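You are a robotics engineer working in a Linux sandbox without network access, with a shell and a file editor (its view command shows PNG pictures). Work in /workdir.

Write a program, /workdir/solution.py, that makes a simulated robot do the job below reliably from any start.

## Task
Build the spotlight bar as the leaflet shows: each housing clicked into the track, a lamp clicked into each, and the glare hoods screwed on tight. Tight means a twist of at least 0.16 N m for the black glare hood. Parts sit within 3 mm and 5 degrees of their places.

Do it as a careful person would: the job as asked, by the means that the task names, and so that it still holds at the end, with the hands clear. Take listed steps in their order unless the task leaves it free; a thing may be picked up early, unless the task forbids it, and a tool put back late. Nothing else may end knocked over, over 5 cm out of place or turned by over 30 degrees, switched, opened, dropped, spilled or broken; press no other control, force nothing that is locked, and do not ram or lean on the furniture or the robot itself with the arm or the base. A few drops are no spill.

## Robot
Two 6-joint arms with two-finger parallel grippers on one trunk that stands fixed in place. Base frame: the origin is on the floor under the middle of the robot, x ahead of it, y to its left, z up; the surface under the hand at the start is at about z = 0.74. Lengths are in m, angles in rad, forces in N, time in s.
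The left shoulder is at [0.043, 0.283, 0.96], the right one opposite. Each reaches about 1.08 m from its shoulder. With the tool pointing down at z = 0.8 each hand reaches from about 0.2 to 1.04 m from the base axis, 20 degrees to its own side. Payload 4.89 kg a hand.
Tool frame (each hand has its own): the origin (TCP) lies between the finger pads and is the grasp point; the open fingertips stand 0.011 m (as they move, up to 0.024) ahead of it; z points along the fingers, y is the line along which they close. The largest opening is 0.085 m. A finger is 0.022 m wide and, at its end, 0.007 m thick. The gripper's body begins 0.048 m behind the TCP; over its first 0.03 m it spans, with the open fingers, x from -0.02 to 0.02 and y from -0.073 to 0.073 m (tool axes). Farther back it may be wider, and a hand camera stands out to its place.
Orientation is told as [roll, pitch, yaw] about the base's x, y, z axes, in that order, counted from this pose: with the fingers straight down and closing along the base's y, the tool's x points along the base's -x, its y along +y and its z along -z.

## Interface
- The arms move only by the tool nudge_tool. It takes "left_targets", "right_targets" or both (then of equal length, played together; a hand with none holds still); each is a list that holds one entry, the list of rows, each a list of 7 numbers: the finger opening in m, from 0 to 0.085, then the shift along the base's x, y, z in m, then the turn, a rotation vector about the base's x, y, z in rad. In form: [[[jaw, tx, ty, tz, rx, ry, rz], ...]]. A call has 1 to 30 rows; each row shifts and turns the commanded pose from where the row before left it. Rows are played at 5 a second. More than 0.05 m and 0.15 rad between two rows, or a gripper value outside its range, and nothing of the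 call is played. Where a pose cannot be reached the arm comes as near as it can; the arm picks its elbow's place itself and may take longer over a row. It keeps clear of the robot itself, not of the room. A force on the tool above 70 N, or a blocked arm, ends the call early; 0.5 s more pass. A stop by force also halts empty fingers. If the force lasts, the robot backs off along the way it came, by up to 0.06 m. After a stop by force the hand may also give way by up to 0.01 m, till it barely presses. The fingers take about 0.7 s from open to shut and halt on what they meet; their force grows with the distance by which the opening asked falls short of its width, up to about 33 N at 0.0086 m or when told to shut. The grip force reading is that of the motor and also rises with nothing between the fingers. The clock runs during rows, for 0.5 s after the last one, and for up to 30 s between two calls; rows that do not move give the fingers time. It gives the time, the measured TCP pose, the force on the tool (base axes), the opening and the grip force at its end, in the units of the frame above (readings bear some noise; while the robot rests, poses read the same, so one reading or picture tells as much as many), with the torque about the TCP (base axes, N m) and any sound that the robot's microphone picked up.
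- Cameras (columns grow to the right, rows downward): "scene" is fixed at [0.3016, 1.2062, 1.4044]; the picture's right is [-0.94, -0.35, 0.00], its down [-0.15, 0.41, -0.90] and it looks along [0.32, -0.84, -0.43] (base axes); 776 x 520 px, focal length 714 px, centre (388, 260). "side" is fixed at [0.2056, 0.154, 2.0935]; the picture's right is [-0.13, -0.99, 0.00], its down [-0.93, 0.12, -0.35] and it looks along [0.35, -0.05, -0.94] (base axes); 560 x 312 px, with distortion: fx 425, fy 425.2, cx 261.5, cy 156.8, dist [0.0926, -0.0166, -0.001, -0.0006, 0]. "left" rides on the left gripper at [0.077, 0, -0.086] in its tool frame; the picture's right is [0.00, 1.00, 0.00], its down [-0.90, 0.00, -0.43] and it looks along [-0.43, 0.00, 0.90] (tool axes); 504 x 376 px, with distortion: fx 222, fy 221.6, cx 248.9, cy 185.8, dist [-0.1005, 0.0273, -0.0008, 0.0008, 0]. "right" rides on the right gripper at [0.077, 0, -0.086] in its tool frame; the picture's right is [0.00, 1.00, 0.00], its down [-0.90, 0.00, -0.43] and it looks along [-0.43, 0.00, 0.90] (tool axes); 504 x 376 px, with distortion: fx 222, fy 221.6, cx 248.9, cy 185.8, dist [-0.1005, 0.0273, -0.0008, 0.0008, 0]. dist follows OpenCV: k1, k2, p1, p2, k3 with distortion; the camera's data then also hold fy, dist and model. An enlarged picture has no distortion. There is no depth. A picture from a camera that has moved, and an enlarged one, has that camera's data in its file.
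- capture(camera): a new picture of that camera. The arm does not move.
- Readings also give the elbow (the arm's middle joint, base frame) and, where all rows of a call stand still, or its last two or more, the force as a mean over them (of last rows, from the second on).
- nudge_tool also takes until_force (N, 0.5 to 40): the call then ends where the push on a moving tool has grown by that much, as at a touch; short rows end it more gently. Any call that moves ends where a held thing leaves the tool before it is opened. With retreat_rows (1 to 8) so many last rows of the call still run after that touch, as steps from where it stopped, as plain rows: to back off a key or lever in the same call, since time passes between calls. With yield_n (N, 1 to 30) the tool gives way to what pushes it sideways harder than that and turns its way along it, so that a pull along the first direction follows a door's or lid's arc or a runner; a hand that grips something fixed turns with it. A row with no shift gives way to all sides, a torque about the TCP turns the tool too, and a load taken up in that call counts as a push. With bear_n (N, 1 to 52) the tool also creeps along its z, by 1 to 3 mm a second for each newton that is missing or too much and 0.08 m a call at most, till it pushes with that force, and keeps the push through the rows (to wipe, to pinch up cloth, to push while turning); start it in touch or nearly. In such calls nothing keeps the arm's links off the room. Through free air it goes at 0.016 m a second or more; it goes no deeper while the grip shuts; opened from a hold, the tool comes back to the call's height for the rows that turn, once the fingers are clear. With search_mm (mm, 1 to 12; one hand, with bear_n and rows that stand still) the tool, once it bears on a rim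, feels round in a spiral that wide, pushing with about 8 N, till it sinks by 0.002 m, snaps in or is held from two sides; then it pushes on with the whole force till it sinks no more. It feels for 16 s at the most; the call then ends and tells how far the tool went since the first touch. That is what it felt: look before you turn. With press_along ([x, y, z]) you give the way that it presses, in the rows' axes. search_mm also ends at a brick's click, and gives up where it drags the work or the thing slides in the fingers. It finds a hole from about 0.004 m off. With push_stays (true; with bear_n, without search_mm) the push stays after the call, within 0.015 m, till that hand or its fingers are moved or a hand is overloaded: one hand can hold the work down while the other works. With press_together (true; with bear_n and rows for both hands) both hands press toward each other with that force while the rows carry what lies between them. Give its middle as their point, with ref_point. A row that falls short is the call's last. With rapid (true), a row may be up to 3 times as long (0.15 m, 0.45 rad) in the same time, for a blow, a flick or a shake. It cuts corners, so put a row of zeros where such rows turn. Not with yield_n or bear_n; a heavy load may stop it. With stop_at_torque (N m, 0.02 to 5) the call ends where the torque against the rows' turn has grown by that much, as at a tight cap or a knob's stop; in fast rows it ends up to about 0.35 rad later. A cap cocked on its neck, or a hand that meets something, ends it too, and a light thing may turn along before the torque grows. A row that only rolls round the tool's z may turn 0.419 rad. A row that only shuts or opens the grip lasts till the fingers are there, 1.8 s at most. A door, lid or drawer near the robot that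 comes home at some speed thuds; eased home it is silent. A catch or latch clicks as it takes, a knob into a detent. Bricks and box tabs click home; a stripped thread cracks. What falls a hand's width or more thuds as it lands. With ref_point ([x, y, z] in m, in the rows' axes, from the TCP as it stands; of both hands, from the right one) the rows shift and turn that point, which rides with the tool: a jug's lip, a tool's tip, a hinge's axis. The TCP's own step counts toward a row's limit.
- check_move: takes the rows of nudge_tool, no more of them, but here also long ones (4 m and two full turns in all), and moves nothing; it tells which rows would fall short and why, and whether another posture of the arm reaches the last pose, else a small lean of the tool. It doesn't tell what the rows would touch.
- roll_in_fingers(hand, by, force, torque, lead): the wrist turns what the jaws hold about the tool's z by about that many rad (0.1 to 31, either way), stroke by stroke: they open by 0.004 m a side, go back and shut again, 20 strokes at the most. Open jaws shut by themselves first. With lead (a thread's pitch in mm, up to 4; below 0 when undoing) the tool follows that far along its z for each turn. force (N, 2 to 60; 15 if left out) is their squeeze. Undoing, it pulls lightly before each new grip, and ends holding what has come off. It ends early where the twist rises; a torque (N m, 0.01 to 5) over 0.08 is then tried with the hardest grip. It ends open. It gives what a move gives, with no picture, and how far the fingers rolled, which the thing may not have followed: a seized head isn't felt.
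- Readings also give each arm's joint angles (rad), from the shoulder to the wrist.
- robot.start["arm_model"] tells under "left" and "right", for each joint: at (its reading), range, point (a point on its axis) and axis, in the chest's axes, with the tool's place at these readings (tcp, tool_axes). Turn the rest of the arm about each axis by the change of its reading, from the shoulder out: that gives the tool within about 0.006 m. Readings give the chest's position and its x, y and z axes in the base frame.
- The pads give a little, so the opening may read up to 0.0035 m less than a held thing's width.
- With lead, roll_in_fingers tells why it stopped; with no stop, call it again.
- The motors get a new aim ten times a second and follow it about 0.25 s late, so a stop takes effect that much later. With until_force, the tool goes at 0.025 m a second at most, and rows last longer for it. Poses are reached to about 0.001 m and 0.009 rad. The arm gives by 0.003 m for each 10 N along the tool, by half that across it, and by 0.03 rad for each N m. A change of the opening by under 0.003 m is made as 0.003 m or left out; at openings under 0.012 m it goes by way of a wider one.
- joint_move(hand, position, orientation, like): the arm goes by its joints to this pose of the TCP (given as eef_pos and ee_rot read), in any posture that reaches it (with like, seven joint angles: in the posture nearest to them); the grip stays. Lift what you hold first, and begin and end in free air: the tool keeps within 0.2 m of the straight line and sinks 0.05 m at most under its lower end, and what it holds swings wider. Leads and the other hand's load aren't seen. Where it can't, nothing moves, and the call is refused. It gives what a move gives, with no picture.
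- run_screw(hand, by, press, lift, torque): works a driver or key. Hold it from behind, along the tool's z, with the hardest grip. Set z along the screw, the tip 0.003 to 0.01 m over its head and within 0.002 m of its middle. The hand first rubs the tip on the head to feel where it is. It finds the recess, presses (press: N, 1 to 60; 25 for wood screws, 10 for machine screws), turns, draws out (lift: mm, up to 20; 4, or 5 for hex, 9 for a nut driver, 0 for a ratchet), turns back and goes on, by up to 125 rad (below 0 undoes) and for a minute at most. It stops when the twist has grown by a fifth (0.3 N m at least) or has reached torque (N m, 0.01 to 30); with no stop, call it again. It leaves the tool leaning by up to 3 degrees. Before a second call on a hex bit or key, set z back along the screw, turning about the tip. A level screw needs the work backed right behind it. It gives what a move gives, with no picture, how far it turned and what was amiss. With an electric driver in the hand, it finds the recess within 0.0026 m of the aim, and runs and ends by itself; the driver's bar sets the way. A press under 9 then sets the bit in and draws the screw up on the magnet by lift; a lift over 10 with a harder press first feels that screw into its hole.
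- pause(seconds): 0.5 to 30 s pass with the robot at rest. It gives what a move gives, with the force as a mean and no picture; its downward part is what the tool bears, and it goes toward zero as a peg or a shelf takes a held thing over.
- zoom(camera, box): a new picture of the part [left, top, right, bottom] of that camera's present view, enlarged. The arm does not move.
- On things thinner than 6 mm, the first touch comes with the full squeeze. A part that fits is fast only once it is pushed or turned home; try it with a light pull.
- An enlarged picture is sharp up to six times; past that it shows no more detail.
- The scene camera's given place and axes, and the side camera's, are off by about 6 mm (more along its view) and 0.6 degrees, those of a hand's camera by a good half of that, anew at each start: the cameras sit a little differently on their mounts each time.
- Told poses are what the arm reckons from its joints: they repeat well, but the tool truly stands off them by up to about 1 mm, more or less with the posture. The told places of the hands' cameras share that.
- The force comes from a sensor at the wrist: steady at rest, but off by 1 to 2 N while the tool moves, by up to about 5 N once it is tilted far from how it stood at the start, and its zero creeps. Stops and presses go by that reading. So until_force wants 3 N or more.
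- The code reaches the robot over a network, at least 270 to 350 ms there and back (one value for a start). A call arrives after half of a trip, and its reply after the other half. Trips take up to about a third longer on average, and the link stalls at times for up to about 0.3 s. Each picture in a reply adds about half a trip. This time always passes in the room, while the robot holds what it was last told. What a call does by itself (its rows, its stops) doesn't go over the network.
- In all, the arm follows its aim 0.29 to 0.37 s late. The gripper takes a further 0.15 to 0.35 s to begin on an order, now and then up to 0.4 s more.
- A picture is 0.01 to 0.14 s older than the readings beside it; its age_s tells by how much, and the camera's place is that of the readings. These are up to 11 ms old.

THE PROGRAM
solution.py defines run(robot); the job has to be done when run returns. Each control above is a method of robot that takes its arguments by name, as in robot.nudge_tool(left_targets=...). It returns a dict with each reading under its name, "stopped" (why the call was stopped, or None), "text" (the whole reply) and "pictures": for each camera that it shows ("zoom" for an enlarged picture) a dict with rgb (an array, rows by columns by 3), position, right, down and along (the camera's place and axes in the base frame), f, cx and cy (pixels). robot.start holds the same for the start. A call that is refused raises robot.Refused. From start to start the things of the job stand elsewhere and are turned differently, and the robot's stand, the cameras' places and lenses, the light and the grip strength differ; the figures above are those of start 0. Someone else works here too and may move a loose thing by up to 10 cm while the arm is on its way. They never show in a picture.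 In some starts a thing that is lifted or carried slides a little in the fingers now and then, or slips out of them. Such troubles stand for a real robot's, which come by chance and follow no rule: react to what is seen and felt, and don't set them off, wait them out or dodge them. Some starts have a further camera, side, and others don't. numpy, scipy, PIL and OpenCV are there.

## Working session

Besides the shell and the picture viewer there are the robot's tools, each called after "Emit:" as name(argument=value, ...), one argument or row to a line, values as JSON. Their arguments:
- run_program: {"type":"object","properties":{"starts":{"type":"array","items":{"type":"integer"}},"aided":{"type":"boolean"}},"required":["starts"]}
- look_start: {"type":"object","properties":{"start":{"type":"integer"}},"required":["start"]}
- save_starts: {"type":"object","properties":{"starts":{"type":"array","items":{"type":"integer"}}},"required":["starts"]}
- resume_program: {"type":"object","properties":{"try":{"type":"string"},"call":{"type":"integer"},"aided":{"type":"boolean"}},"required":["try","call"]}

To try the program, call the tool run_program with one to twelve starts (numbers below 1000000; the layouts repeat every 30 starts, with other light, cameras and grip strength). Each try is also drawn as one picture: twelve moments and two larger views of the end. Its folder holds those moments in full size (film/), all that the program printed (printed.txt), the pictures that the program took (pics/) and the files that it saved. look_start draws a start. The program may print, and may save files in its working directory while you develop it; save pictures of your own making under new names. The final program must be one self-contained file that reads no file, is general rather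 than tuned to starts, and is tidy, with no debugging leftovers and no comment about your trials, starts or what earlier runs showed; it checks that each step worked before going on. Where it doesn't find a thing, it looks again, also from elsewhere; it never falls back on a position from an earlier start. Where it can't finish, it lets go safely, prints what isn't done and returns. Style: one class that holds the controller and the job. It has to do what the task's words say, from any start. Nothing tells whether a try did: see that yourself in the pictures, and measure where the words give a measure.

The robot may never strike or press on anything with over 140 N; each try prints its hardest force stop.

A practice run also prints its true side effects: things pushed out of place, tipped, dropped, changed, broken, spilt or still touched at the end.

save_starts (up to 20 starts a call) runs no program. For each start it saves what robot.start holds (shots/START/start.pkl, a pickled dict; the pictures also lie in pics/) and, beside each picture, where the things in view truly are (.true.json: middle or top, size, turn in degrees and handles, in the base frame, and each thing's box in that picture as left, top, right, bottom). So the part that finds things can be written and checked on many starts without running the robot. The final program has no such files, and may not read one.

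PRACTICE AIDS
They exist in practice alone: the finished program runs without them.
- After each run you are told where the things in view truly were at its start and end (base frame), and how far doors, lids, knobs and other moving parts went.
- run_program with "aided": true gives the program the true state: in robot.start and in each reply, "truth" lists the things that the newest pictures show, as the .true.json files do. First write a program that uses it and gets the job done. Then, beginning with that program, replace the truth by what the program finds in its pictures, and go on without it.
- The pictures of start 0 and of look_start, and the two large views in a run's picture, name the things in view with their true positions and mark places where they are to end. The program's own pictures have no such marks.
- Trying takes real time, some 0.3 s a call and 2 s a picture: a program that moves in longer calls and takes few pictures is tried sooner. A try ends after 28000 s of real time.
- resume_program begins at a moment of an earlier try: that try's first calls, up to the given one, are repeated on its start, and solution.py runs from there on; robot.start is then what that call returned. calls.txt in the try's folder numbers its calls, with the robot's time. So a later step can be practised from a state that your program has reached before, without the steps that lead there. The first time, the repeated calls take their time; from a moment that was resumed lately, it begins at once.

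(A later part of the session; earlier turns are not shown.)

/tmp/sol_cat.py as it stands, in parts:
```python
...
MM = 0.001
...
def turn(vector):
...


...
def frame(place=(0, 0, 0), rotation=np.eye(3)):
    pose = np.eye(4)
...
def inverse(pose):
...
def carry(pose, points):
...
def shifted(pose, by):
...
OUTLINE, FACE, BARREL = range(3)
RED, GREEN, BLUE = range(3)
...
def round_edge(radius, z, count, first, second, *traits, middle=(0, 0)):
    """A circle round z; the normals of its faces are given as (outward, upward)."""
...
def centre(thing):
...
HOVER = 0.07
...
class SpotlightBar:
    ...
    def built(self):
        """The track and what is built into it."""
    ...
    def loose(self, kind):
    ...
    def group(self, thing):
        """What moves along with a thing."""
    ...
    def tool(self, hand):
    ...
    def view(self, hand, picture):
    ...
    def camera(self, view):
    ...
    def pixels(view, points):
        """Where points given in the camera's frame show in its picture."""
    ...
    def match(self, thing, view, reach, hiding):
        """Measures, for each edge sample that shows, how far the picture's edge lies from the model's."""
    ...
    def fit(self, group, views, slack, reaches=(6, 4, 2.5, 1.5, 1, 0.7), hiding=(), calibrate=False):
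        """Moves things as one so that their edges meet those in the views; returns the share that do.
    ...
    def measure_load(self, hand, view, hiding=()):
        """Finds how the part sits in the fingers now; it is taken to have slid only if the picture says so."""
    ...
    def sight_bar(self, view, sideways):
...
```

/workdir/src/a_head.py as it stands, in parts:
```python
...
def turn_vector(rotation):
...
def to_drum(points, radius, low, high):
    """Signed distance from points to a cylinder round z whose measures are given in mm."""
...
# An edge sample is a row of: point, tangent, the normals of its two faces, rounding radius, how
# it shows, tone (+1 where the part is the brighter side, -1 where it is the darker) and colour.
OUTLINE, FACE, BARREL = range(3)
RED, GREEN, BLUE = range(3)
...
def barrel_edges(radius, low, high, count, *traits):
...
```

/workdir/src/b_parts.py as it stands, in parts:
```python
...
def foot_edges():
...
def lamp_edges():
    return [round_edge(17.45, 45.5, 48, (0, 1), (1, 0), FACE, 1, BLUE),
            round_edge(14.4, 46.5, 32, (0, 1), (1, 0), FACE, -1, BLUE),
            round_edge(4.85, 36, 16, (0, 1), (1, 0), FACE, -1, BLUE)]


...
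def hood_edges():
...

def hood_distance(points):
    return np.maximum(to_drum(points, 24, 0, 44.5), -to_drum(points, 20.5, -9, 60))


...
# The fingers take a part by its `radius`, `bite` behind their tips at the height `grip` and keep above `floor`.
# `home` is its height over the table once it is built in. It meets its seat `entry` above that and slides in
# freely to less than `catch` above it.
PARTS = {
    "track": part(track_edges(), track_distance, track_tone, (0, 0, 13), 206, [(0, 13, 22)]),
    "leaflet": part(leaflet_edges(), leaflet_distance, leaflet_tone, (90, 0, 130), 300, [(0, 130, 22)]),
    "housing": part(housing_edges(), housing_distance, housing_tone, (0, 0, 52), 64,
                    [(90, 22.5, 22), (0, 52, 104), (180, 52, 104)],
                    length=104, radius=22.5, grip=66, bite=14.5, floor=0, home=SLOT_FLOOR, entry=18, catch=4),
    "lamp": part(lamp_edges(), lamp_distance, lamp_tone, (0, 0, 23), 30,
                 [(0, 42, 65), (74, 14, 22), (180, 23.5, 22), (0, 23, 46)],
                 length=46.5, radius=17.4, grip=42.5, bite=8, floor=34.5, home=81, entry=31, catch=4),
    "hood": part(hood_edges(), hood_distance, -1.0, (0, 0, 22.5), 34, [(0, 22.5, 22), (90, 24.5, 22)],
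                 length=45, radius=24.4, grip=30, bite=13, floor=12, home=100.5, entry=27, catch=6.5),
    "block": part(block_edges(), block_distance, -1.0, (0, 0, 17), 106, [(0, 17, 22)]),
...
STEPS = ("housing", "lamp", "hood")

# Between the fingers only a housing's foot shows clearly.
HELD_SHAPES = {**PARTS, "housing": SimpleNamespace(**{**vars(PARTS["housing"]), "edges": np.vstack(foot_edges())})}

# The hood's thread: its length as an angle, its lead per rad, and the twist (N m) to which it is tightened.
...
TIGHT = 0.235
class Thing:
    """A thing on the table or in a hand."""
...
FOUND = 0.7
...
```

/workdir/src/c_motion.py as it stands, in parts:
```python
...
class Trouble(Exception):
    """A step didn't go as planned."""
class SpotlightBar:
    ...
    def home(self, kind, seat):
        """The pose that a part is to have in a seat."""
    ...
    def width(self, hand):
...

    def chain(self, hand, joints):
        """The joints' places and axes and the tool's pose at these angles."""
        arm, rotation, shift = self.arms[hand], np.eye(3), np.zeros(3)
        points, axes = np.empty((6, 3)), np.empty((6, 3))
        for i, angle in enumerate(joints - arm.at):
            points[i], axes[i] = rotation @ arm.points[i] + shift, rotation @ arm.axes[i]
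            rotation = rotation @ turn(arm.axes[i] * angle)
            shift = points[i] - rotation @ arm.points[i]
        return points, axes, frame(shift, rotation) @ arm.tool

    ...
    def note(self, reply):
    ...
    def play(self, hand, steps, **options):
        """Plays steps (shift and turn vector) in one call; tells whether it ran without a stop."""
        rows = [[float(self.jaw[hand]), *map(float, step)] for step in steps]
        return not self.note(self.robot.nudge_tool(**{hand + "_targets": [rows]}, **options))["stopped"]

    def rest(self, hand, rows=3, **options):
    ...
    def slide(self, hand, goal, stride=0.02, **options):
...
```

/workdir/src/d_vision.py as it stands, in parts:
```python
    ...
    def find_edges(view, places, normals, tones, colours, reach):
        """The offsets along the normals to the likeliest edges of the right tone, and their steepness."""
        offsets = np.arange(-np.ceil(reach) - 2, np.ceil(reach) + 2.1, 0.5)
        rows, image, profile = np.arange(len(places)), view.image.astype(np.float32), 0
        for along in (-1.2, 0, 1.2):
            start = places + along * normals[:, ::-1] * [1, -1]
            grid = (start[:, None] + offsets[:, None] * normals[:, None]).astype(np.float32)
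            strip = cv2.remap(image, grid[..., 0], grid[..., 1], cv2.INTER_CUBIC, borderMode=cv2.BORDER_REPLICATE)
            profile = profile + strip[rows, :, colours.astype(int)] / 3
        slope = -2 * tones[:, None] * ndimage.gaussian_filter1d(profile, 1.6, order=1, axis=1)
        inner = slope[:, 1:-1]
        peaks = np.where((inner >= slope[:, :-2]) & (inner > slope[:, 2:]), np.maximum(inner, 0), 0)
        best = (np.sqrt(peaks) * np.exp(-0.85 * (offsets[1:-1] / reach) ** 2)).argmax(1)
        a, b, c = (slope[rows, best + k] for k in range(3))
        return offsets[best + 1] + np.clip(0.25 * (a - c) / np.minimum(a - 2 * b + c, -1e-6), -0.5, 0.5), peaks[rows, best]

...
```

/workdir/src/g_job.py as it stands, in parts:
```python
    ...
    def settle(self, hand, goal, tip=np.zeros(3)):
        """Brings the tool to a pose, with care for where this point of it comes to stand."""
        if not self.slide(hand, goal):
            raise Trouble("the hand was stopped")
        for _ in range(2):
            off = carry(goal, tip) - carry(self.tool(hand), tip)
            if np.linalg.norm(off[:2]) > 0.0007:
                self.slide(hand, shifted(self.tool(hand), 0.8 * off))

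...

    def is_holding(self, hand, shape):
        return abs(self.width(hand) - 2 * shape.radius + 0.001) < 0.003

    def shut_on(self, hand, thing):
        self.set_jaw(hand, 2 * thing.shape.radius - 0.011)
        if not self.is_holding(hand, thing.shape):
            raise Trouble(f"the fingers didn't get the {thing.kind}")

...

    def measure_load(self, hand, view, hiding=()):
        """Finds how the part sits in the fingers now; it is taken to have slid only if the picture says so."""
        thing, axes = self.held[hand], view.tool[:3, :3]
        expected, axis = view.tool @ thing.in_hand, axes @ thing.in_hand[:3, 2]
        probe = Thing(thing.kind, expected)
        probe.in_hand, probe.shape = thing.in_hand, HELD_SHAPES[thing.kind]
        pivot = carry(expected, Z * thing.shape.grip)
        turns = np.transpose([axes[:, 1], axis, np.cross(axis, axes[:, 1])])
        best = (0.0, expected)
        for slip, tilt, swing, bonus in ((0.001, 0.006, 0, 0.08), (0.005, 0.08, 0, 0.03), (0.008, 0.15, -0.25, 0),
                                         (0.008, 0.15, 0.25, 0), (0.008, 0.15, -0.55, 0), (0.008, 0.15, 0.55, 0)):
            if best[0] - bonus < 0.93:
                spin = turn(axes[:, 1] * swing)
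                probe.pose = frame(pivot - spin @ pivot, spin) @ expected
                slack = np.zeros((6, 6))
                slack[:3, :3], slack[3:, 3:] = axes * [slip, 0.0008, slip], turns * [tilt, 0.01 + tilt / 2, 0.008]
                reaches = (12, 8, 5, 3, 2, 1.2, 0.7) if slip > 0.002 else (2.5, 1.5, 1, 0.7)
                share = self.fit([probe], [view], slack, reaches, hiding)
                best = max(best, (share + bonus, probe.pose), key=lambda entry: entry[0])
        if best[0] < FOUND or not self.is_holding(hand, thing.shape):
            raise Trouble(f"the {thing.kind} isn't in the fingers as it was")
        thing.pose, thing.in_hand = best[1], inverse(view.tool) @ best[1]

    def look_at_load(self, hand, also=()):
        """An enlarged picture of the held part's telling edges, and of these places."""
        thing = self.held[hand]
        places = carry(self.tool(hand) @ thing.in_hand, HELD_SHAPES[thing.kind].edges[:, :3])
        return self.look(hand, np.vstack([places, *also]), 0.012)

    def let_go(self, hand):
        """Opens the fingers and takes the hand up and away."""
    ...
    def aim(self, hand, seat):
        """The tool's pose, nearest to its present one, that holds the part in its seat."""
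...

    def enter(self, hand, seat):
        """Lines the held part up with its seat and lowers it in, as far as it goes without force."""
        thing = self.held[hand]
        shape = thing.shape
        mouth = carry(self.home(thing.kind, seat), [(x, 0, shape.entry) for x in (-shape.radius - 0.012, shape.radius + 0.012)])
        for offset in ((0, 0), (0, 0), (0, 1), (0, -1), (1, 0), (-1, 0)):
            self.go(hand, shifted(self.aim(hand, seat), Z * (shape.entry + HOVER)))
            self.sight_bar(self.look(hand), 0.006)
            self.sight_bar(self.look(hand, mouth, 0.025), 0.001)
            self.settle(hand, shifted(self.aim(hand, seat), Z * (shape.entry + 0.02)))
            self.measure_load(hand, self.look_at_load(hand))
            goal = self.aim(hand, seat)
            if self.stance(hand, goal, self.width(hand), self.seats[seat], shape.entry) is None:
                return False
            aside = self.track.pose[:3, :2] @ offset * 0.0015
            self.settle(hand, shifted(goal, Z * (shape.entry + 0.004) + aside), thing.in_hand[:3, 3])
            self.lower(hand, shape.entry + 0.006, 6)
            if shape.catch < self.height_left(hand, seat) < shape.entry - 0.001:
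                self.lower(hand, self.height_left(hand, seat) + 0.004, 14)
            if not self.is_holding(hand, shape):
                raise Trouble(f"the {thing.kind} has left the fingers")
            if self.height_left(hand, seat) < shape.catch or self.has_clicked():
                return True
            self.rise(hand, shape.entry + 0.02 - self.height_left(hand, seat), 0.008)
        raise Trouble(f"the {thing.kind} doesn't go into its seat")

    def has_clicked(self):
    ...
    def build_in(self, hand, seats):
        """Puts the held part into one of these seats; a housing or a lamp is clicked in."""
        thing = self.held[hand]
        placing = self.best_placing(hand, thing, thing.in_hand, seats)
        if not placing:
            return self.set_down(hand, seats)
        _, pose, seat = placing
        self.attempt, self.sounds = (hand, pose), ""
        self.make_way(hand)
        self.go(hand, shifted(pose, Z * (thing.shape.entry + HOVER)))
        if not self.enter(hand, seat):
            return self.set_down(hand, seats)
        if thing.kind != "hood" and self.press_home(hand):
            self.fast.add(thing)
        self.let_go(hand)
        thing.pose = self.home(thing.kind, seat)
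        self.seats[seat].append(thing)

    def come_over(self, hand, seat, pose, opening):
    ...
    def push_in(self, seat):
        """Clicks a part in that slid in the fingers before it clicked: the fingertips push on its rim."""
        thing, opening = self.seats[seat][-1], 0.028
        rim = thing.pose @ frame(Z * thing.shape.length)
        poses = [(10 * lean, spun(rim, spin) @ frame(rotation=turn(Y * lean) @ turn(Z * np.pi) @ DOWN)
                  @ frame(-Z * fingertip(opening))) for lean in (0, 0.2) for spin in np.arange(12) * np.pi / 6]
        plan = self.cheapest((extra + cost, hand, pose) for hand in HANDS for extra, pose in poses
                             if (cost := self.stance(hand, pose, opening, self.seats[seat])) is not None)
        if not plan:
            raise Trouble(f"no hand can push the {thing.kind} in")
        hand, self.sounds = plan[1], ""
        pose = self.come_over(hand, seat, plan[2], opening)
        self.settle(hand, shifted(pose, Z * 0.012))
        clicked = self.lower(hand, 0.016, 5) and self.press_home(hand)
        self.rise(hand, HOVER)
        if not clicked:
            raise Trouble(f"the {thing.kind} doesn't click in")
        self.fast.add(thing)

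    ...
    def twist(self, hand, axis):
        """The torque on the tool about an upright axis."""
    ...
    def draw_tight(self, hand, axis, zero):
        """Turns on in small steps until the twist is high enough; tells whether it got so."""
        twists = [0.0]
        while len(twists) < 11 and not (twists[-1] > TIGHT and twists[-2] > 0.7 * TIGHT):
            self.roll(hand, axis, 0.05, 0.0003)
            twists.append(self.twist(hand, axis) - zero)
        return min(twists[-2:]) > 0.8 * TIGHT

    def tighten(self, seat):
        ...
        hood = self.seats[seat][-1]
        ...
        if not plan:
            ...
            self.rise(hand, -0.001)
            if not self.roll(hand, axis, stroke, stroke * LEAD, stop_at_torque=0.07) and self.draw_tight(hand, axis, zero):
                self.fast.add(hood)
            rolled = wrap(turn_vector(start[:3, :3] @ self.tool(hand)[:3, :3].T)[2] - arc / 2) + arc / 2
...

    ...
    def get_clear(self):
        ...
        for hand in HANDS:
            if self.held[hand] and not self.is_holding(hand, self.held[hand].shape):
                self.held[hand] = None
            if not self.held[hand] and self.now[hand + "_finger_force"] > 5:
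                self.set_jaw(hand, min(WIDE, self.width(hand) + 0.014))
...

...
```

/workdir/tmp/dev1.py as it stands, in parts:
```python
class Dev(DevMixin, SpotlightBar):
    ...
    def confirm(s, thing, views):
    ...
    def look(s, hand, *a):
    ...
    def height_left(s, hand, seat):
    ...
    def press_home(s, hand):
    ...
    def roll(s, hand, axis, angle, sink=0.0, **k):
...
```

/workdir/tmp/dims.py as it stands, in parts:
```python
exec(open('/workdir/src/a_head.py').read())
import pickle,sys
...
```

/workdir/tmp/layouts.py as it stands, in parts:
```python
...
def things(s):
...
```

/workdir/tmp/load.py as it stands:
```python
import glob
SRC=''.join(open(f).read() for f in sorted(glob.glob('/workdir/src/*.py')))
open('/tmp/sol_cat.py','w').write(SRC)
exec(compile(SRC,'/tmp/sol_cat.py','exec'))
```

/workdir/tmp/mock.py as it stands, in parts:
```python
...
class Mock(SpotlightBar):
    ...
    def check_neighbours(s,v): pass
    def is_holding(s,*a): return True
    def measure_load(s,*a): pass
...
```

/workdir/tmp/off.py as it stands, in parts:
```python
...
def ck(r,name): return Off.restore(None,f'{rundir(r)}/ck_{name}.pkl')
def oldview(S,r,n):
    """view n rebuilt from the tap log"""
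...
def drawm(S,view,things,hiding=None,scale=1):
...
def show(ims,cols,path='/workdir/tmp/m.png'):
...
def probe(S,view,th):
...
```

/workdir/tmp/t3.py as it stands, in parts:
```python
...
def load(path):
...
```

View /workdir/tmp/m.png

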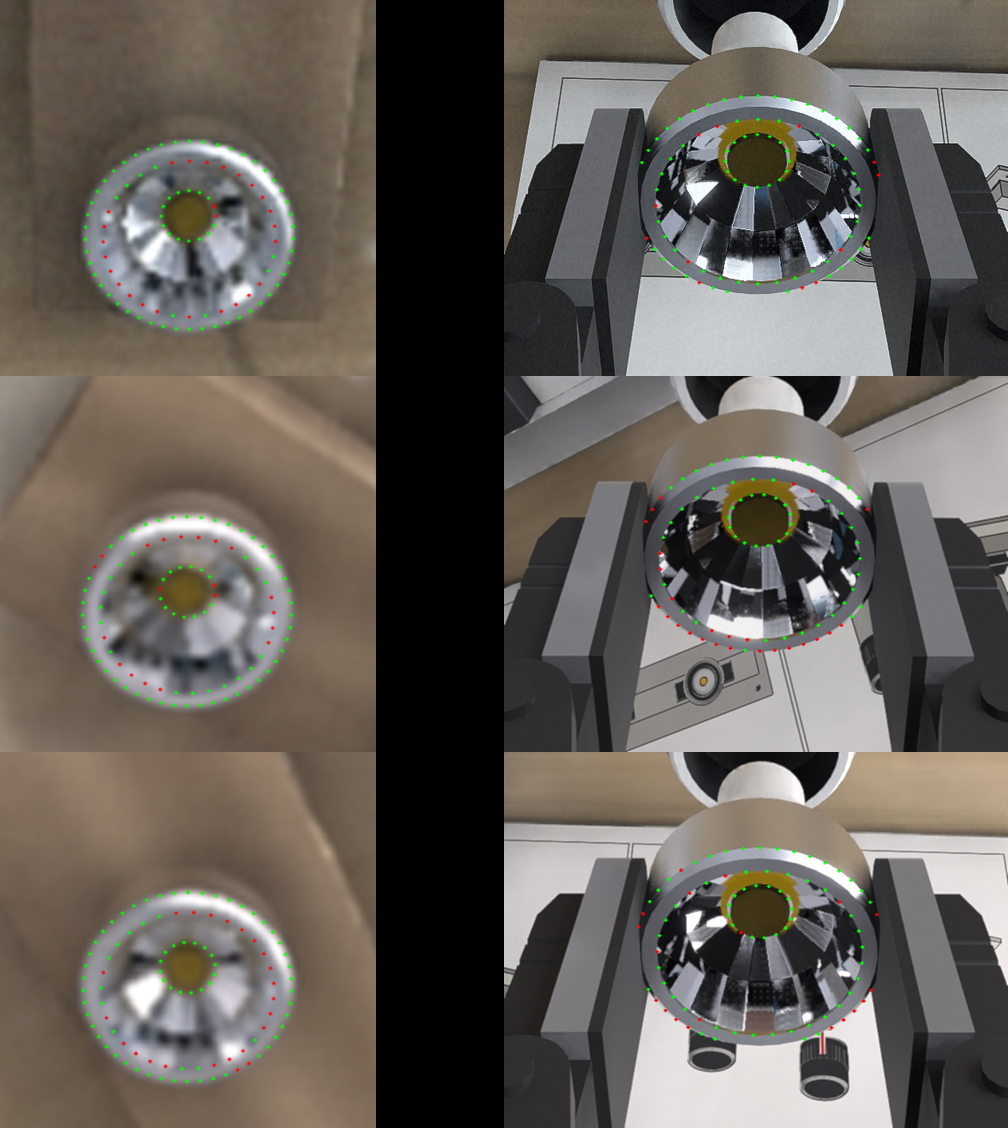

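```bash
cd /workdir && cat > tmp/o2.py <<'E'
exec(open('/workdir/tmp/off.py').read())
ims=[]
for c,n,ln in ((110,113,123),(145,147,156)):
    S=ck(62,c); v=oldview(S,62,n); th=min(S.loose('lamp'),key=lambda t:np.linalg.norm(centre(t)[:2]-v.tool[:2,3]))
    th.in_hand=inverse(shifted(v.tool,-Z*HOVER))@th.pose; th.in_hand[:2,3]=0; S.things.remove(th); S.held[v.hand]=th
    v=oldview(S,62,ln); pr=probe(S,v,th); S.fit([pr],[v],(0.002,0.003,0.003,0.001),(4,2.5,1.5,1,.7))
    im=cv2.resize(v.image,None,fx=2,fy=2,interpolation=cv2.INTER_CUBIC)
    for r,z,col in ((17.45,32,(255,0,0)),(17.45,30,(0,255,0)),(8,0,(255,0,0)),(8,2,(0,255,0)),(8,20,(0,0,255))):
        P=round_edge(r,z,90,(0,1),(1,0),FACE,1,BLUE)[:,:3]
        for p in (S.pixels(v,carry(inverse(S.camera(v))@pr.pose,P))+0.5)*2-0.5: cv2.circle(im,(int(p[0]*16),int(p[1]*16)),14,col,-1,cv2.LINE_AA,4)
    ims.append(im[:450,200:800])
for c,n,ln in ((183,186,196),(239,242,251),(297,300,309)):
    S=ck(62,c); v=oldview(S,62,n); th=min(S.loose('hood'),key=lambda t:np.linalg.norm(centre(t)[:2]-v.tool[:2,3]))
    th.in_hand=inverse(shifted(v.tool,-Z*HOVER))@th.pose; th.in_hand[:2,3]=0; S.things.remove(th); S.held[v.hand]=th
    v=oldview(S,62,ln); S.measure_load(v.hand,v); ims.append(drawm(S,v,[probe(S,v,th)],[],1.19))
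show(ims,2)
ims=[]
for c,n in ((200,202),(255,257),(313,315),(183,193)):
    S=ck(62,c); v=oldview(S,62,n); S.sight_bar(v,0.003); ims.append(drawm(S,v,S.built(),None,2.5)[:600,230:1030] if n!=193 else drawm(S,v,S.built(),None,1.58))
show(ims,2,'tmp/m2.png')
E
python3 tmp/o2.py
```

```text
(no output)
```

View /workdir/tmp/m.png

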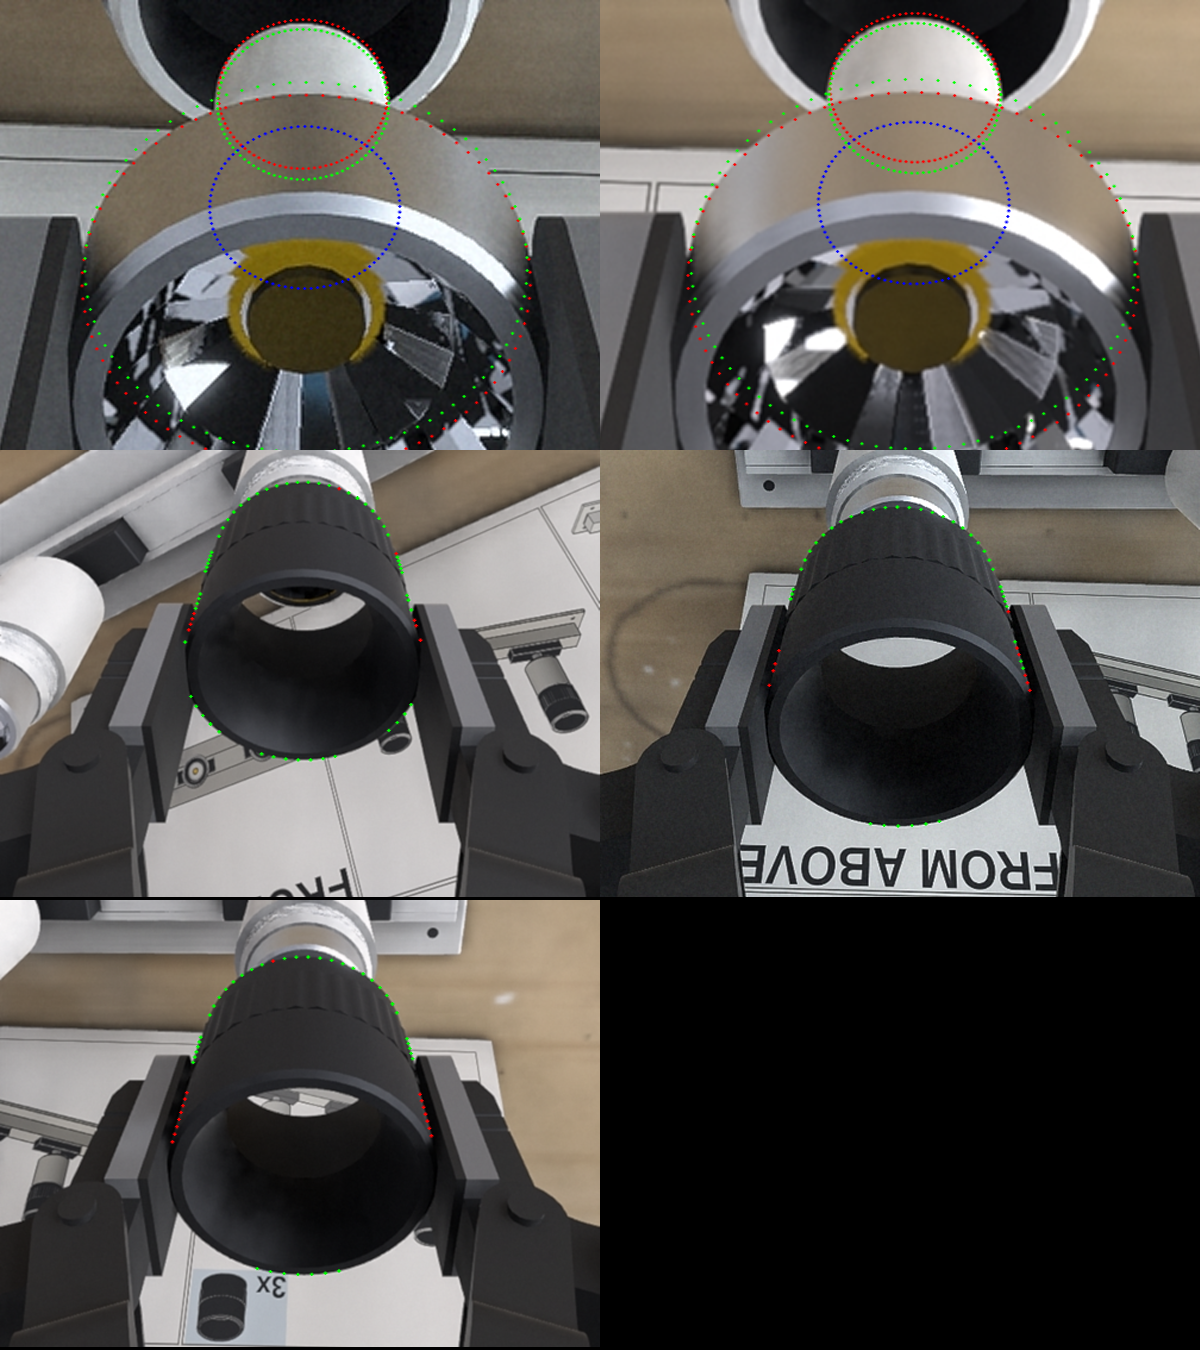

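View /workdir/tmp/m2.png

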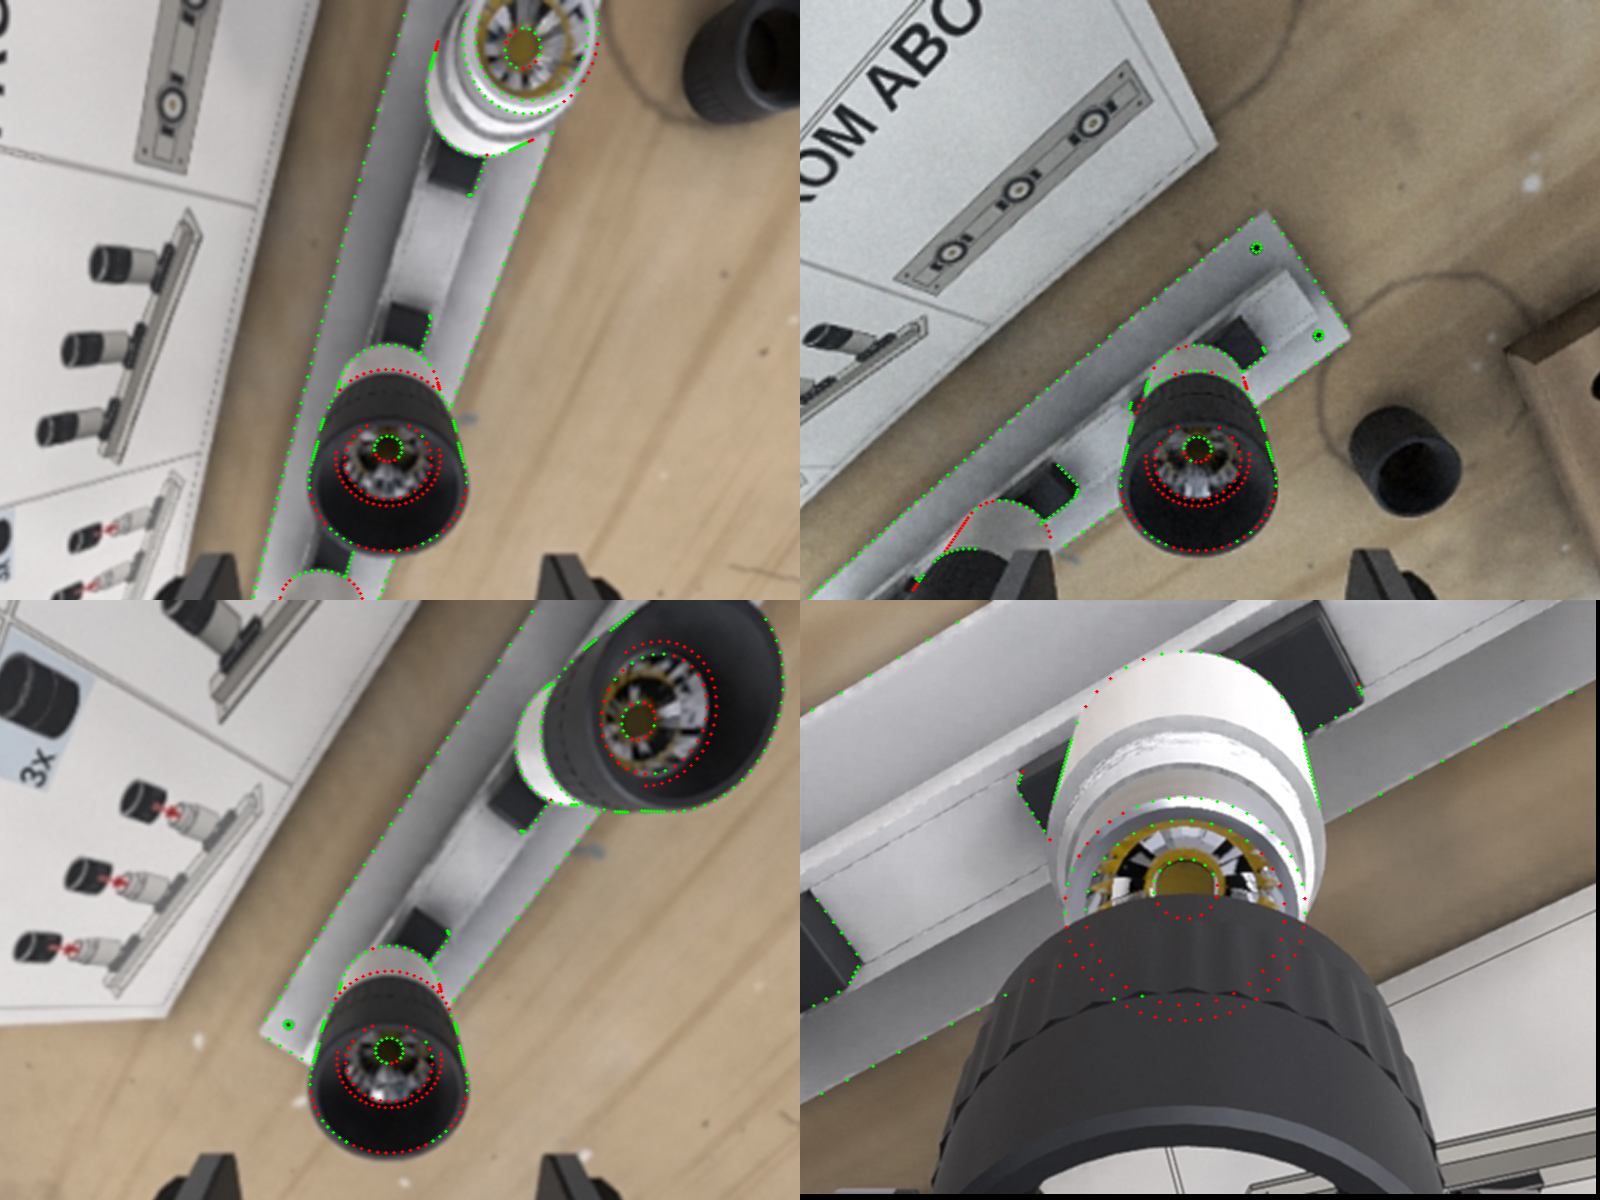

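```bash
cd /workdir && cat > tmp/o3.py <<'E'
exec(open('/workdir/tmp/off.py').read())
V=[]
for c,n,ln in ((183,186,196),(239,242,251),(297,300,309)):
    S=ck(62,c); v=oldview(S,62,n); th=min(S.loose('hood'),key=lambda t:np.linalg.norm(centre(t)[:2]-v.tool[:2,3]))
    th.in_hand=inverse(shifted(v.tool,-Z*HOVER))@th.pose; th.in_hand[:2,3]=0; S.things.remove(th); S.held[v.hand]=th
    v=oldview(S,62,ln); S.measure_load(v.hand,v); V.append((S,v,probe(S,v,th)))
    # window outline
    g=v.image[...,1].astype(float); c0=S.pixels(v,carry(inverse(S.camera(v)),carry(V[-1][2].pose,Z*0.036)))
    lab,_=ndimage.label(g>110); 
    cand=[k for k in range(1,lab.max()+1) if 300<(lab==k).sum()<6000 and np.linalg.norm(np.array(ndimage.center_of_mass(lab==k))[::-1]-c0)<70]
    m=np.isin(lab,cand); cols=np.where(m.any(0))[0][4:-4]
    top=np.array([(x,np.where(m[:,x])[0].min()-0.5) for x in cols]); bot=np.array([(x,np.where(m[:,x])[0].max()+0.5) for x in cols])
    cam=inverse(V[-1][2].pose)@S.camera(v)
    def back(px,z):
        d=np.c_[(px-v.centre)/v.focal,np.ones(len(px))]@cam[:3,:3].T; p=cam[:3,3]+d*((z*MM-cam[2,3])/d[:,2:]); return np.hypot(p[:,0],p[:,1])/MM
    print('top',[(z,back(top,z).mean().round(2),back(top,z).std().round(2)) for z in (44,45)])
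    print('bot',[(z,back(bot,z).mean().round(2),back(bot,z).std().round(2)) for z in (0,2,4,8,20,26,28)])
E
python3 tmp/o3.py | sed 's/np.float64//g'
```

```text
top [(44, (15.98), (1.9)), (45, (16.54), (1.86))]
bot [(0, (20.26), (0.16)), (2, (19.03), (0.22)), (4, (17.8), (0.32)), (8, (15.38), (0.56)), (20, (8.76), (1.8)), (26, (6.33), (2.85)), (28, (5.84), (3.23))]
top [(44, (20.25), (0.1)), (45, (20.95), (0.09))]
bot [(0, (21.03), (0.11)), (2, (19.53), (0.14)), (4, (18.04), (0.21)), (8, (15.11), (0.44)), (20, (7.35), (1.89)), (26, (5.42), (3.16)), (28, (5.82), (3.06))]
top [(44, (20.02), (0.72)), (45, (20.74), (0.71))]
bot [(0, (20.7), (1.04)), (2, (19.18), (1.01)), (4, (17.66), (0.98)), (8, (14.7), (0.95)), (20, (6.99), (1.83)), (26, (5.43), (3.17)), (28, (6.02), (3.05))]
```

```bash
cd /workdir && python3 - <<'E'
import re
t0=0;tot=0;big=[];pics=0;rowt=0;n=0
for l in open('runs/018_start62/tap.txt'):
    m=re.match(r"(\d+) t=([\d.]+) .*'rows': \((\d+),",l)
    if not m: pics+=1; continue
    t=float(m.group(2)); r=int(m.group(3)); extra=t-t0-r*0.2-0.9-pics*0.55; rowt+=r*0.2; n+=1
    if extra>2.5: big.append((m.group(1),round(extra,1),'U' if 'until' in l else 'T' if 'torque' in l else ''))
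    tot+=extra; t0=t; pics=0
print(rowt,n,tot,big)
E
```

```text
562.0000000000001 307 116.59999999999994 [('19', 8.6, ''), ('184', 3.7, ''), ('208', 5.4, 'T'), ('214', 4.5, 'T'), ('220', 4.5, 'T'), ('226', 5.7, 'T'), ('263', 3.6, 'T'), ('271', 3.7, 'T'), ('283', 3.6, 'T'), ('327', 4.5, 'T'), ('349', 4.1, 'T')]
```

```bash
cd /workdir
python3 - <<'E'
def sub(p,*pairs):
    s=open(p).read()
    for a,b in pairs:
        assert s.count(a)==1,(p,a,s.count(a)); s=s.replace(a,b)
    open(p,'w').write(s)
open('tmp/sub.py','w').write('''def sub(p,*pairs):
    s=open(p).read()
    for a,b in pairs:
        assert s.count(a)==1,(p,a,s.count(a)); s=s.replace(a,b)
    open(p,'w').write(s)
''')
sub('src/a_head.py',('''tone (+1 where the part is the brighter side, -1 where it is the darker) and colour.''','''tone (+1 where the part is the brighter side, -1 the darker, 0 either) and colour.'''))
sub('src/b_parts.py',
('''            round_edge(14.4, 46.5, 32, (0, 1), (1, 0), FACE, -1, BLUE),
            round_edge(4.85, 36, 16, (0, 1), (1, 0), FACE, -1, BLUE)]
''','''            round_edge(14.4, 46.5, 16, (0, 1), (1, 0), FACE, -1, BLUE),
            round_edge(4.85, 36, 16, (0, 1), (1, 0), FACE, -1, BLUE)]


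def held_lamp_edges():
    return [round_edge(17.45, 45.5, 48, (0, 1), (1, 0), FACE, 0, BLUE),
            round_edge(14.4, 46.5, 32, (0, 1), (1, 0), FACE, 0, BLUE),
            round_edge(4.85, 36, 24, (0, 1), (1, 0), FACE, 0, RED),
            round_edge(17.45, 32, 48, (1, 0), (0, -1), OUTLINE, 0, BLUE),
            round_edge(8, 1, 48, (1, 0), (0, -1), OUTLINE, 1, BLUE)]
'''),
('''def hood_distance(points):
    return np.maximum(to_drum(points, 24, 0, 44.5), -to_drum(points, 20.5, -9, 60))
''','''def held_hood_edges():
    return barrel_edges(24.5, 3, 16, 6, -1, GREEN) + hood_edges()[-2:] + [
        round_edge(20.9, 45, 40, (0, 1), (-1, 0), FACE, 0, GREEN)]


def hood_distance(points):
    return to_drum(points, 24, 0, 44.5)
'''),
('''# Between the fingers only a housing's foot shows clearly.
HELD_SHAPES = {**PARTS, "housing": SimpleNamespace(**{**vars(PARTS["housing"]), "edges": np.vstack(foot_edges())})}
''','''# The parts with the edges that show clearly between the fingers.
HELD_SHAPES = {kind: SimpleNamespace(**{**vars(PARTS[kind]), "edges": np.vstack(edges)})
               for kind, edges in zip(STEPS, (foot_edges(), held_lamp_edges(), held_hood_edges()))}
'''),
('''It meets its seat `entry` above that and slides in
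# freely to less than `catch` above it.''','''It meets its seat `entry` above that and slides in
# freely as far as `catch` above it.'''),
('entry=18, catch=4)','entry=18, catch=1.3)'),('entry=31, catch=4)','entry=31, catch=1.3)'),('entry=27, catch=6.5)','entry=27, catch=4.4)'))
sub('src/d_vision.py',
('''        slope = -2 * tones[:, None] * ndimage.gaussian_filter1d(profile, 1.6, order=1, axis=1)
''','''        slope = 2 * ndimage.gaussian_filter1d(profile, 1.6, order=1, axis=1)
        slope = np.where(tones[:, None] == 0, np.abs(slope), -tones[:, None] * slope)
'''))
sub('src/c_motion.py',
('''        return not self.note(self.robot.nudge_tool(**{hand + "_targets": [rows]}, **options))["stopped"]
''','''        reply = self.note(self.robot.nudge_tool(**{hand + "_targets": [rows]}, **options))
        if (load := self.held[hand]) and not self.is_holding(hand, load):
            self.held[hand] = None
            raise Trouble(f"the {load.kind} has slipped out of the fingers")
        return not reply["stopped"]
'''),
('''    def chain(self, hand, joints):''','''    def is_holding(self, hand, thing):
        return abs(self.width(hand) - 2 * thing.shape.radius + 0.001) < 0.003

    def chain(self, hand, joints):'''))
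sub('src/g_job.py',
('''    def is_holding(self, hand, shape):
        return abs(self.width(hand) - 2 * shape.radius + 0.001) < 0.003

''',''),
('if not self.is_holding(hand, thing.shape):\n            raise Trouble(f"the fingers','if not self.is_holding(hand, thing):\n            raise Trouble(f"the fingers'),
('if best[0] < FOUND or not self.is_holding(hand, thing.shape):','if best[0] < FOUND:'),
('''            if not self.is_holding(hand, shape):
                raise Trouble(f"the {thing.kind} has left the fingers")
''',''),
('''            if self.held[hand] and not self.is_holding(hand, self.held[hand].shape):
                self.held[hand] = None
''',''),
('''        if not self.slide(hand, goal):
            raise Trouble("the hand was stopped")''','''        if not self.slide(hand, goal, until_force=8):
            raise Trouble("the hand met something")'''),
('turns * [tilt, 0.01 + tilt / 2, 0.008]','turns * [tilt, 0.12, 0.008]'),
('''reaches = (12, 8, 5, 3, 2, 1.2, 0.7) if slip > 0.002 else (2.5, 1.5, 1, 0.7)''','''reaches = (12, 8, 5, 3, 2, 1.2, 0.7) if slip > 0.002 else (4, 2.5, 1.5, 1, 0.7)'''),
('''            self.sight_bar(self.look(hand), 0.006)
            self.sight_bar(self.look(hand, mouth, 0.025), 0.001)
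            self.settle(hand, shifted(self.aim(hand, seat), Z * (shape.entry + 0.02)))
            self.measure_load(hand, self.look_at_load(hand))
''','''            self.measure_load(hand, self.look_at_load(hand))
            self.sight_bar(self.look(hand), 0.006)
            self.sight_bar(self.look(hand, mouth, 0.025), 0.001)
'''),
('''            if shape.catch < self.height_left(hand, seat) < shape.entry - 0.001:''','''            if not self.is_in(hand, seat) and self.height_left(hand, seat) < shape.entry - 0.001:'''),
('''            if self.height_left(hand, seat) < shape.catch or self.has_clicked():''','''            if self.is_in(hand, seat):'''),
('''    def enter(self, hand, seat):''','''    def is_in(self, hand, seat):
        return self.height_left(hand, seat) < self.held[hand].shape.catch + 0.0027 or self.has_clicked()

    def enter(self, hand, seat):'''),
('''        if thing.kind != "hood" and self.press_home(hand):
            self.fast.add(thing)
        self.let_go(hand)
        thing.pose = self.home(thing.kind, seat)
        self.seats[seat].append(thing)
''','''        clicked = thing.kind != "hood" and self.press_home(hand)
        self.let_go(hand)
        self.seats[seat].append(thing)
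        thing.pose = shifted(self.home(thing.kind, seat), Z * thing.shape.catch)
        if clicked:
            self.note_fast(seat)

    def note_fast(self, seat):
        thing = self.seats[seat][-1]
        thing.pose = self.home(thing.kind, seat)
        self.fast.add(thing)
'''),
('''doesn't click in")
        self.fast.add(thing)''','''doesn't click in")
        self.note_fast(seat)'''),
('''                self.fast.add(hood)''','''                self.note_fast(seat)'''),
('''        while len(twists) < 11 and not (twists[-1] > TIGHT and twists[-2] > 0.7 * TIGHT):
            self.roll(hand, axis, 0.05, 0.0003)
            twists.append(self.twist(hand, axis) - zero)
''','''        for count in range(10):
            self.roll(hand, axis, 0.05, 0.0003)
            twists.append(self.twist(hand, axis) - zero)
            if twists[-1] > TIGHT and twists[-2] > 0.8 * TIGHT or count > 0 and twists[-1] < 0.06:
                break
'''),
('stop_at_torque=0.07','stop_at_torque=0.08'),
)
E
sed -i 's/    def is_holding(s,\*a): return True/    def is_holding(s,*a): return True/' tmp/mock.py
cat > tmp/o1.py <<'E'
exec(open('/workdir/tmp/off.py').read())
class O(Off):
    def fit(s,*a,**k):
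        r=super().fit(*a,**k); print(round(r,2),end=' '); return r
ims=[]
for kind,c,n,ln in [('lamp',110,113,123),('lamp',128,131,140),('lamp',145,147,156),('hood',183,186,196),('hood',239,242,251),('hood',297,300,309)]:
    S=ck(62,c); S.__class__=O; v=oldview(S,62,n); th=min(S.loose(kind),key=lambda t:np.linalg.norm(centre(t)[:2]-v.tool[:2,3]))
    S.confirm(th,[v]); print('|',end=' ')
    th.in_hand=inverse(shifted(v.tool,-Z*HOVER))@th.pose; th.in_hand[:2,3]=0; S.things.remove(th); S.held[v.hand]=th
    p=th.in_hand; v=oldview(S,62,ln); S.measure_load(v.hand,v); d=inverse(p)@th.in_hand; print(np.round(d[:3,3]*1000,1),turn_vector(d[:3,:3]))
    ims.append(drawm(S,v,[probe(S,v,th)],[]))
show(ims,3)
E
python3 tmp/o1.py
```

```text
0.81 | 0.98 [-0.2  0.3 -1.8] [ 0.0042 -0.0038 -0.0025]
0.84 | 0.97 [ 0.  -0.2 -3.9] [-0.0044  0.0012  0.0019]
0.84 | 0.99 [-0.6  0.2 -0.6] [-0.0006 -0.0002  0.0005]
0.99 | 0.37 0.64 0.67 0.52 0.27 0.47 Traceback (most recent call last):
  File "/workdir/tmp/o1.py", line 10, in <module>
    p=th.in_hand; v=oldview(S,62,ln); S.measure_load(v.hand,v); d=inverse(p)@th.in_hand; print(np.round(d[:3,3]*1000,1),turn_vector(d[:3,:3]))
                                      ~~~~~~~~~~~~~~^^^^^^^^^^
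  File "/tmp/sol_cat.py", line 1184, in measure_load
    raise Trouble(f"the {thing.kind} isn't in the fingers as it was")
Trouble: the hood isn't in the fingers as it was
```

View /workdir/tmp/m.png

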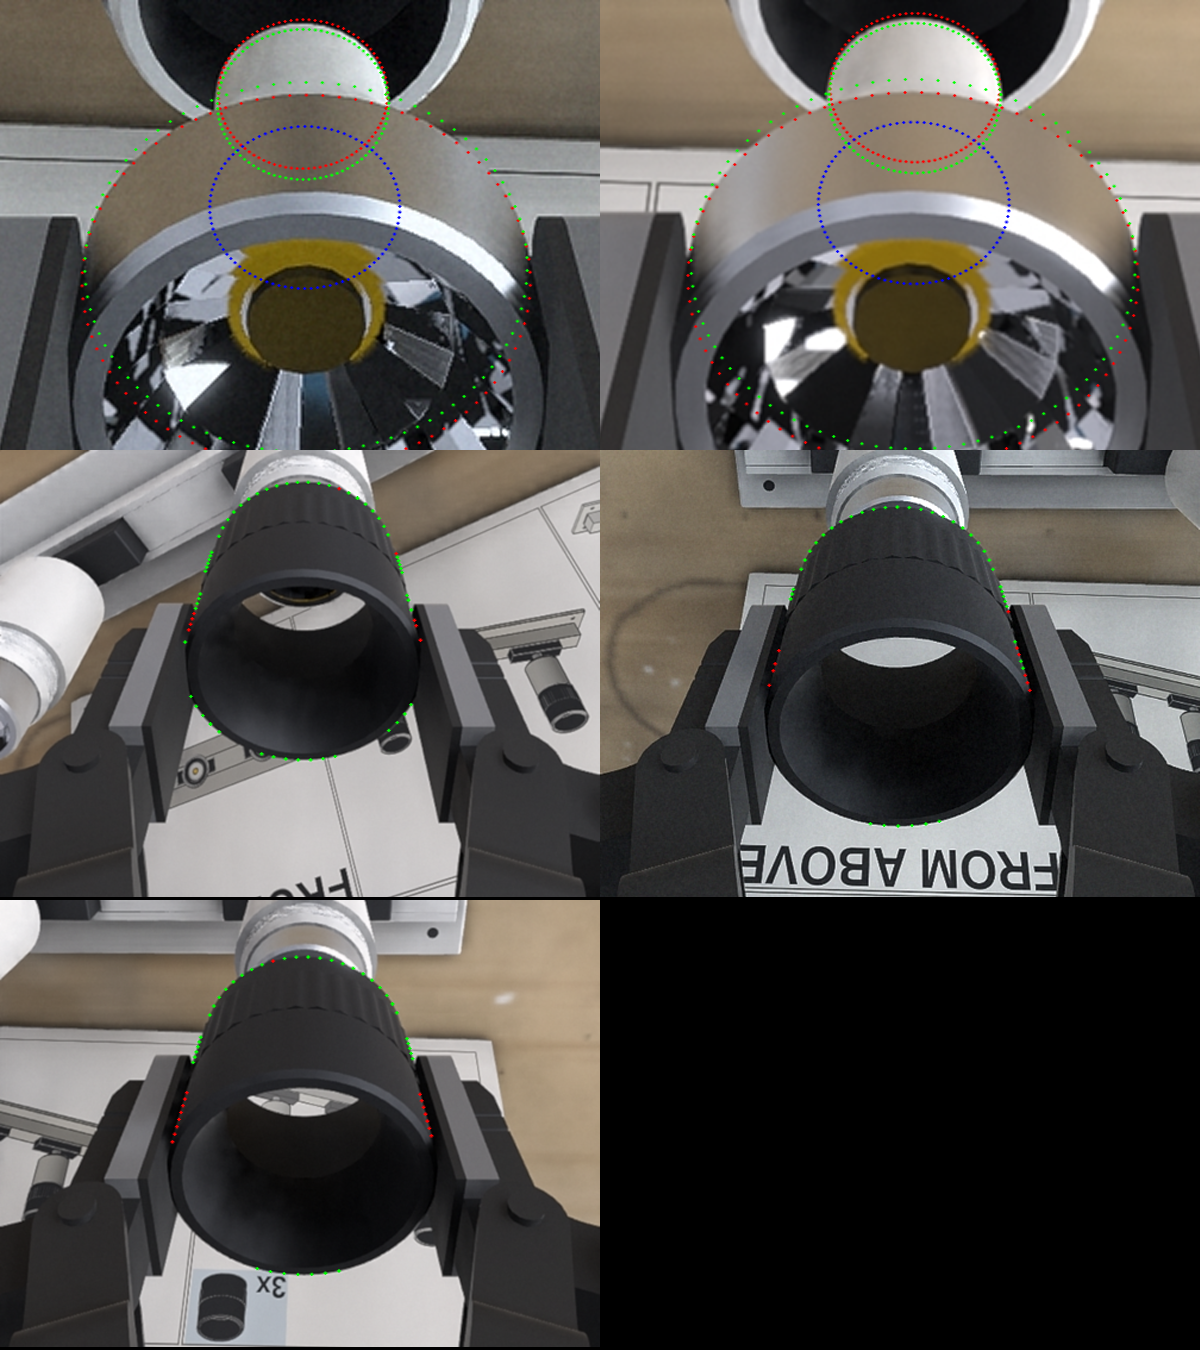

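```bash
cd /workdir && python3 - <<'E'
exec(open('tmp/sub.py').read())
sub('src/b_parts.py',('round_edge(20.9, 45, 40, (0, 1), (-1, 0), FACE, 0, GREEN)','round_edge(20.9, 45, 56, (0, 1), (-1, 0), OUTLINE, 0, GREEN)'))
s=open('src/g_job.py').read()
a=s.index('    def measure_load('); b=s.index('    def look_at_load(')
s=s[:a]+'''    def measure_load(self, hand, view, hiding=()):
        """Finds how the part sits in the fingers now; it is taken to have slid only if the picture says so."""
        thing, axes = self.held[hand], view.tool[:3, :3]
        expected, axis = view.tool @ thing.in_hand, axes @ thing.in_hand[:3, 2]
        probe = Thing(thing.kind, expected)
        probe.in_hand, probe.shape = thing.in_hand, HELD_SHAPES[thing.kind]
        pivot, best = carry(expected, Z * thing.shape.grip), (0.0, expected)
        guesses = [(0.001, 0.006, 0, 0, 0.06)] + [(0.004, 0.05, sag, swing, 0.03 * (swing == 0)) for swing in
                                                  (0, -0.25, 0.25, -0.55, 0.55) for sag in (0.002, 0.01, 0.019)]
        for slip, tilt, sag, swing, bonus in guesses:
            spin, slack = turn(axes[:, 1] * swing), np.zeros((6, 6))
            probe.pose = frame(pivot - spin @ pivot + sag * axes[:, 2], spin) @ expected
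            slack[:3, :3] = axes * [slip, 0.0008, slip]
            slack[3:, 3:] = np.transpose([tilt * axes[:, 1], 0.12 * spin @ axis, 0.008 * np.cross(spin @ axis, axes[:, 1])])
            share = self.fit([probe], [view], slack, (10, 7, 4, 2.5, 1.5, 1, 0.7)[2 * (sag == 0):], hiding)
            best = max(best, (share + bonus, probe.pose), key=lambda entry: entry[0])
            if best[0] > 0.97:
                break
        if best[0] < FOUND:
            raise Trouble(f"the {thing.kind} isn't in the fingers as it was")
        thing.pose, thing.in_hand = best[1], inverse(view.tool) @ best[1]

'''+s[b:]
open('src/g_job.py','w').write(s)
E
python3 tmp/o1.py
```

```text
0.81 | 0.98 [-0.2  0.3 -1.8] [ 0.0042 -0.0038 -0.0025]
0.84 | 0.97 [ 0.  -0.2 -3.9] [-0.0044  0.0012  0.0019]
0.84 | 0.99 [-0.6  0.2 -0.6] [-0.0006 -0.0002  0.0005]
0.99 | 0.4 0.88 0.88 0.86 0.85 0.85 0.85 0.51 0.51 0.68 0.47 0.43 0.45 0.52 0.27 0.38 [ -0.4   0.3 -15.9] [ 0.0095  0.009  -0.01  ]
0.89 | 0.95 [ 0.1  0.2 -0.5] [0.0005 0.0021 0.0004]
0.94 | 0.91 0.91 0.91 0.26 0.88 0.67 0.48 0.8 0.28 0.28 0.5 0.5 0.47 0.16 0.13 0.34 [-0.3 -0.   0.8] [-0.0014  0.0072 -0.0042]
```

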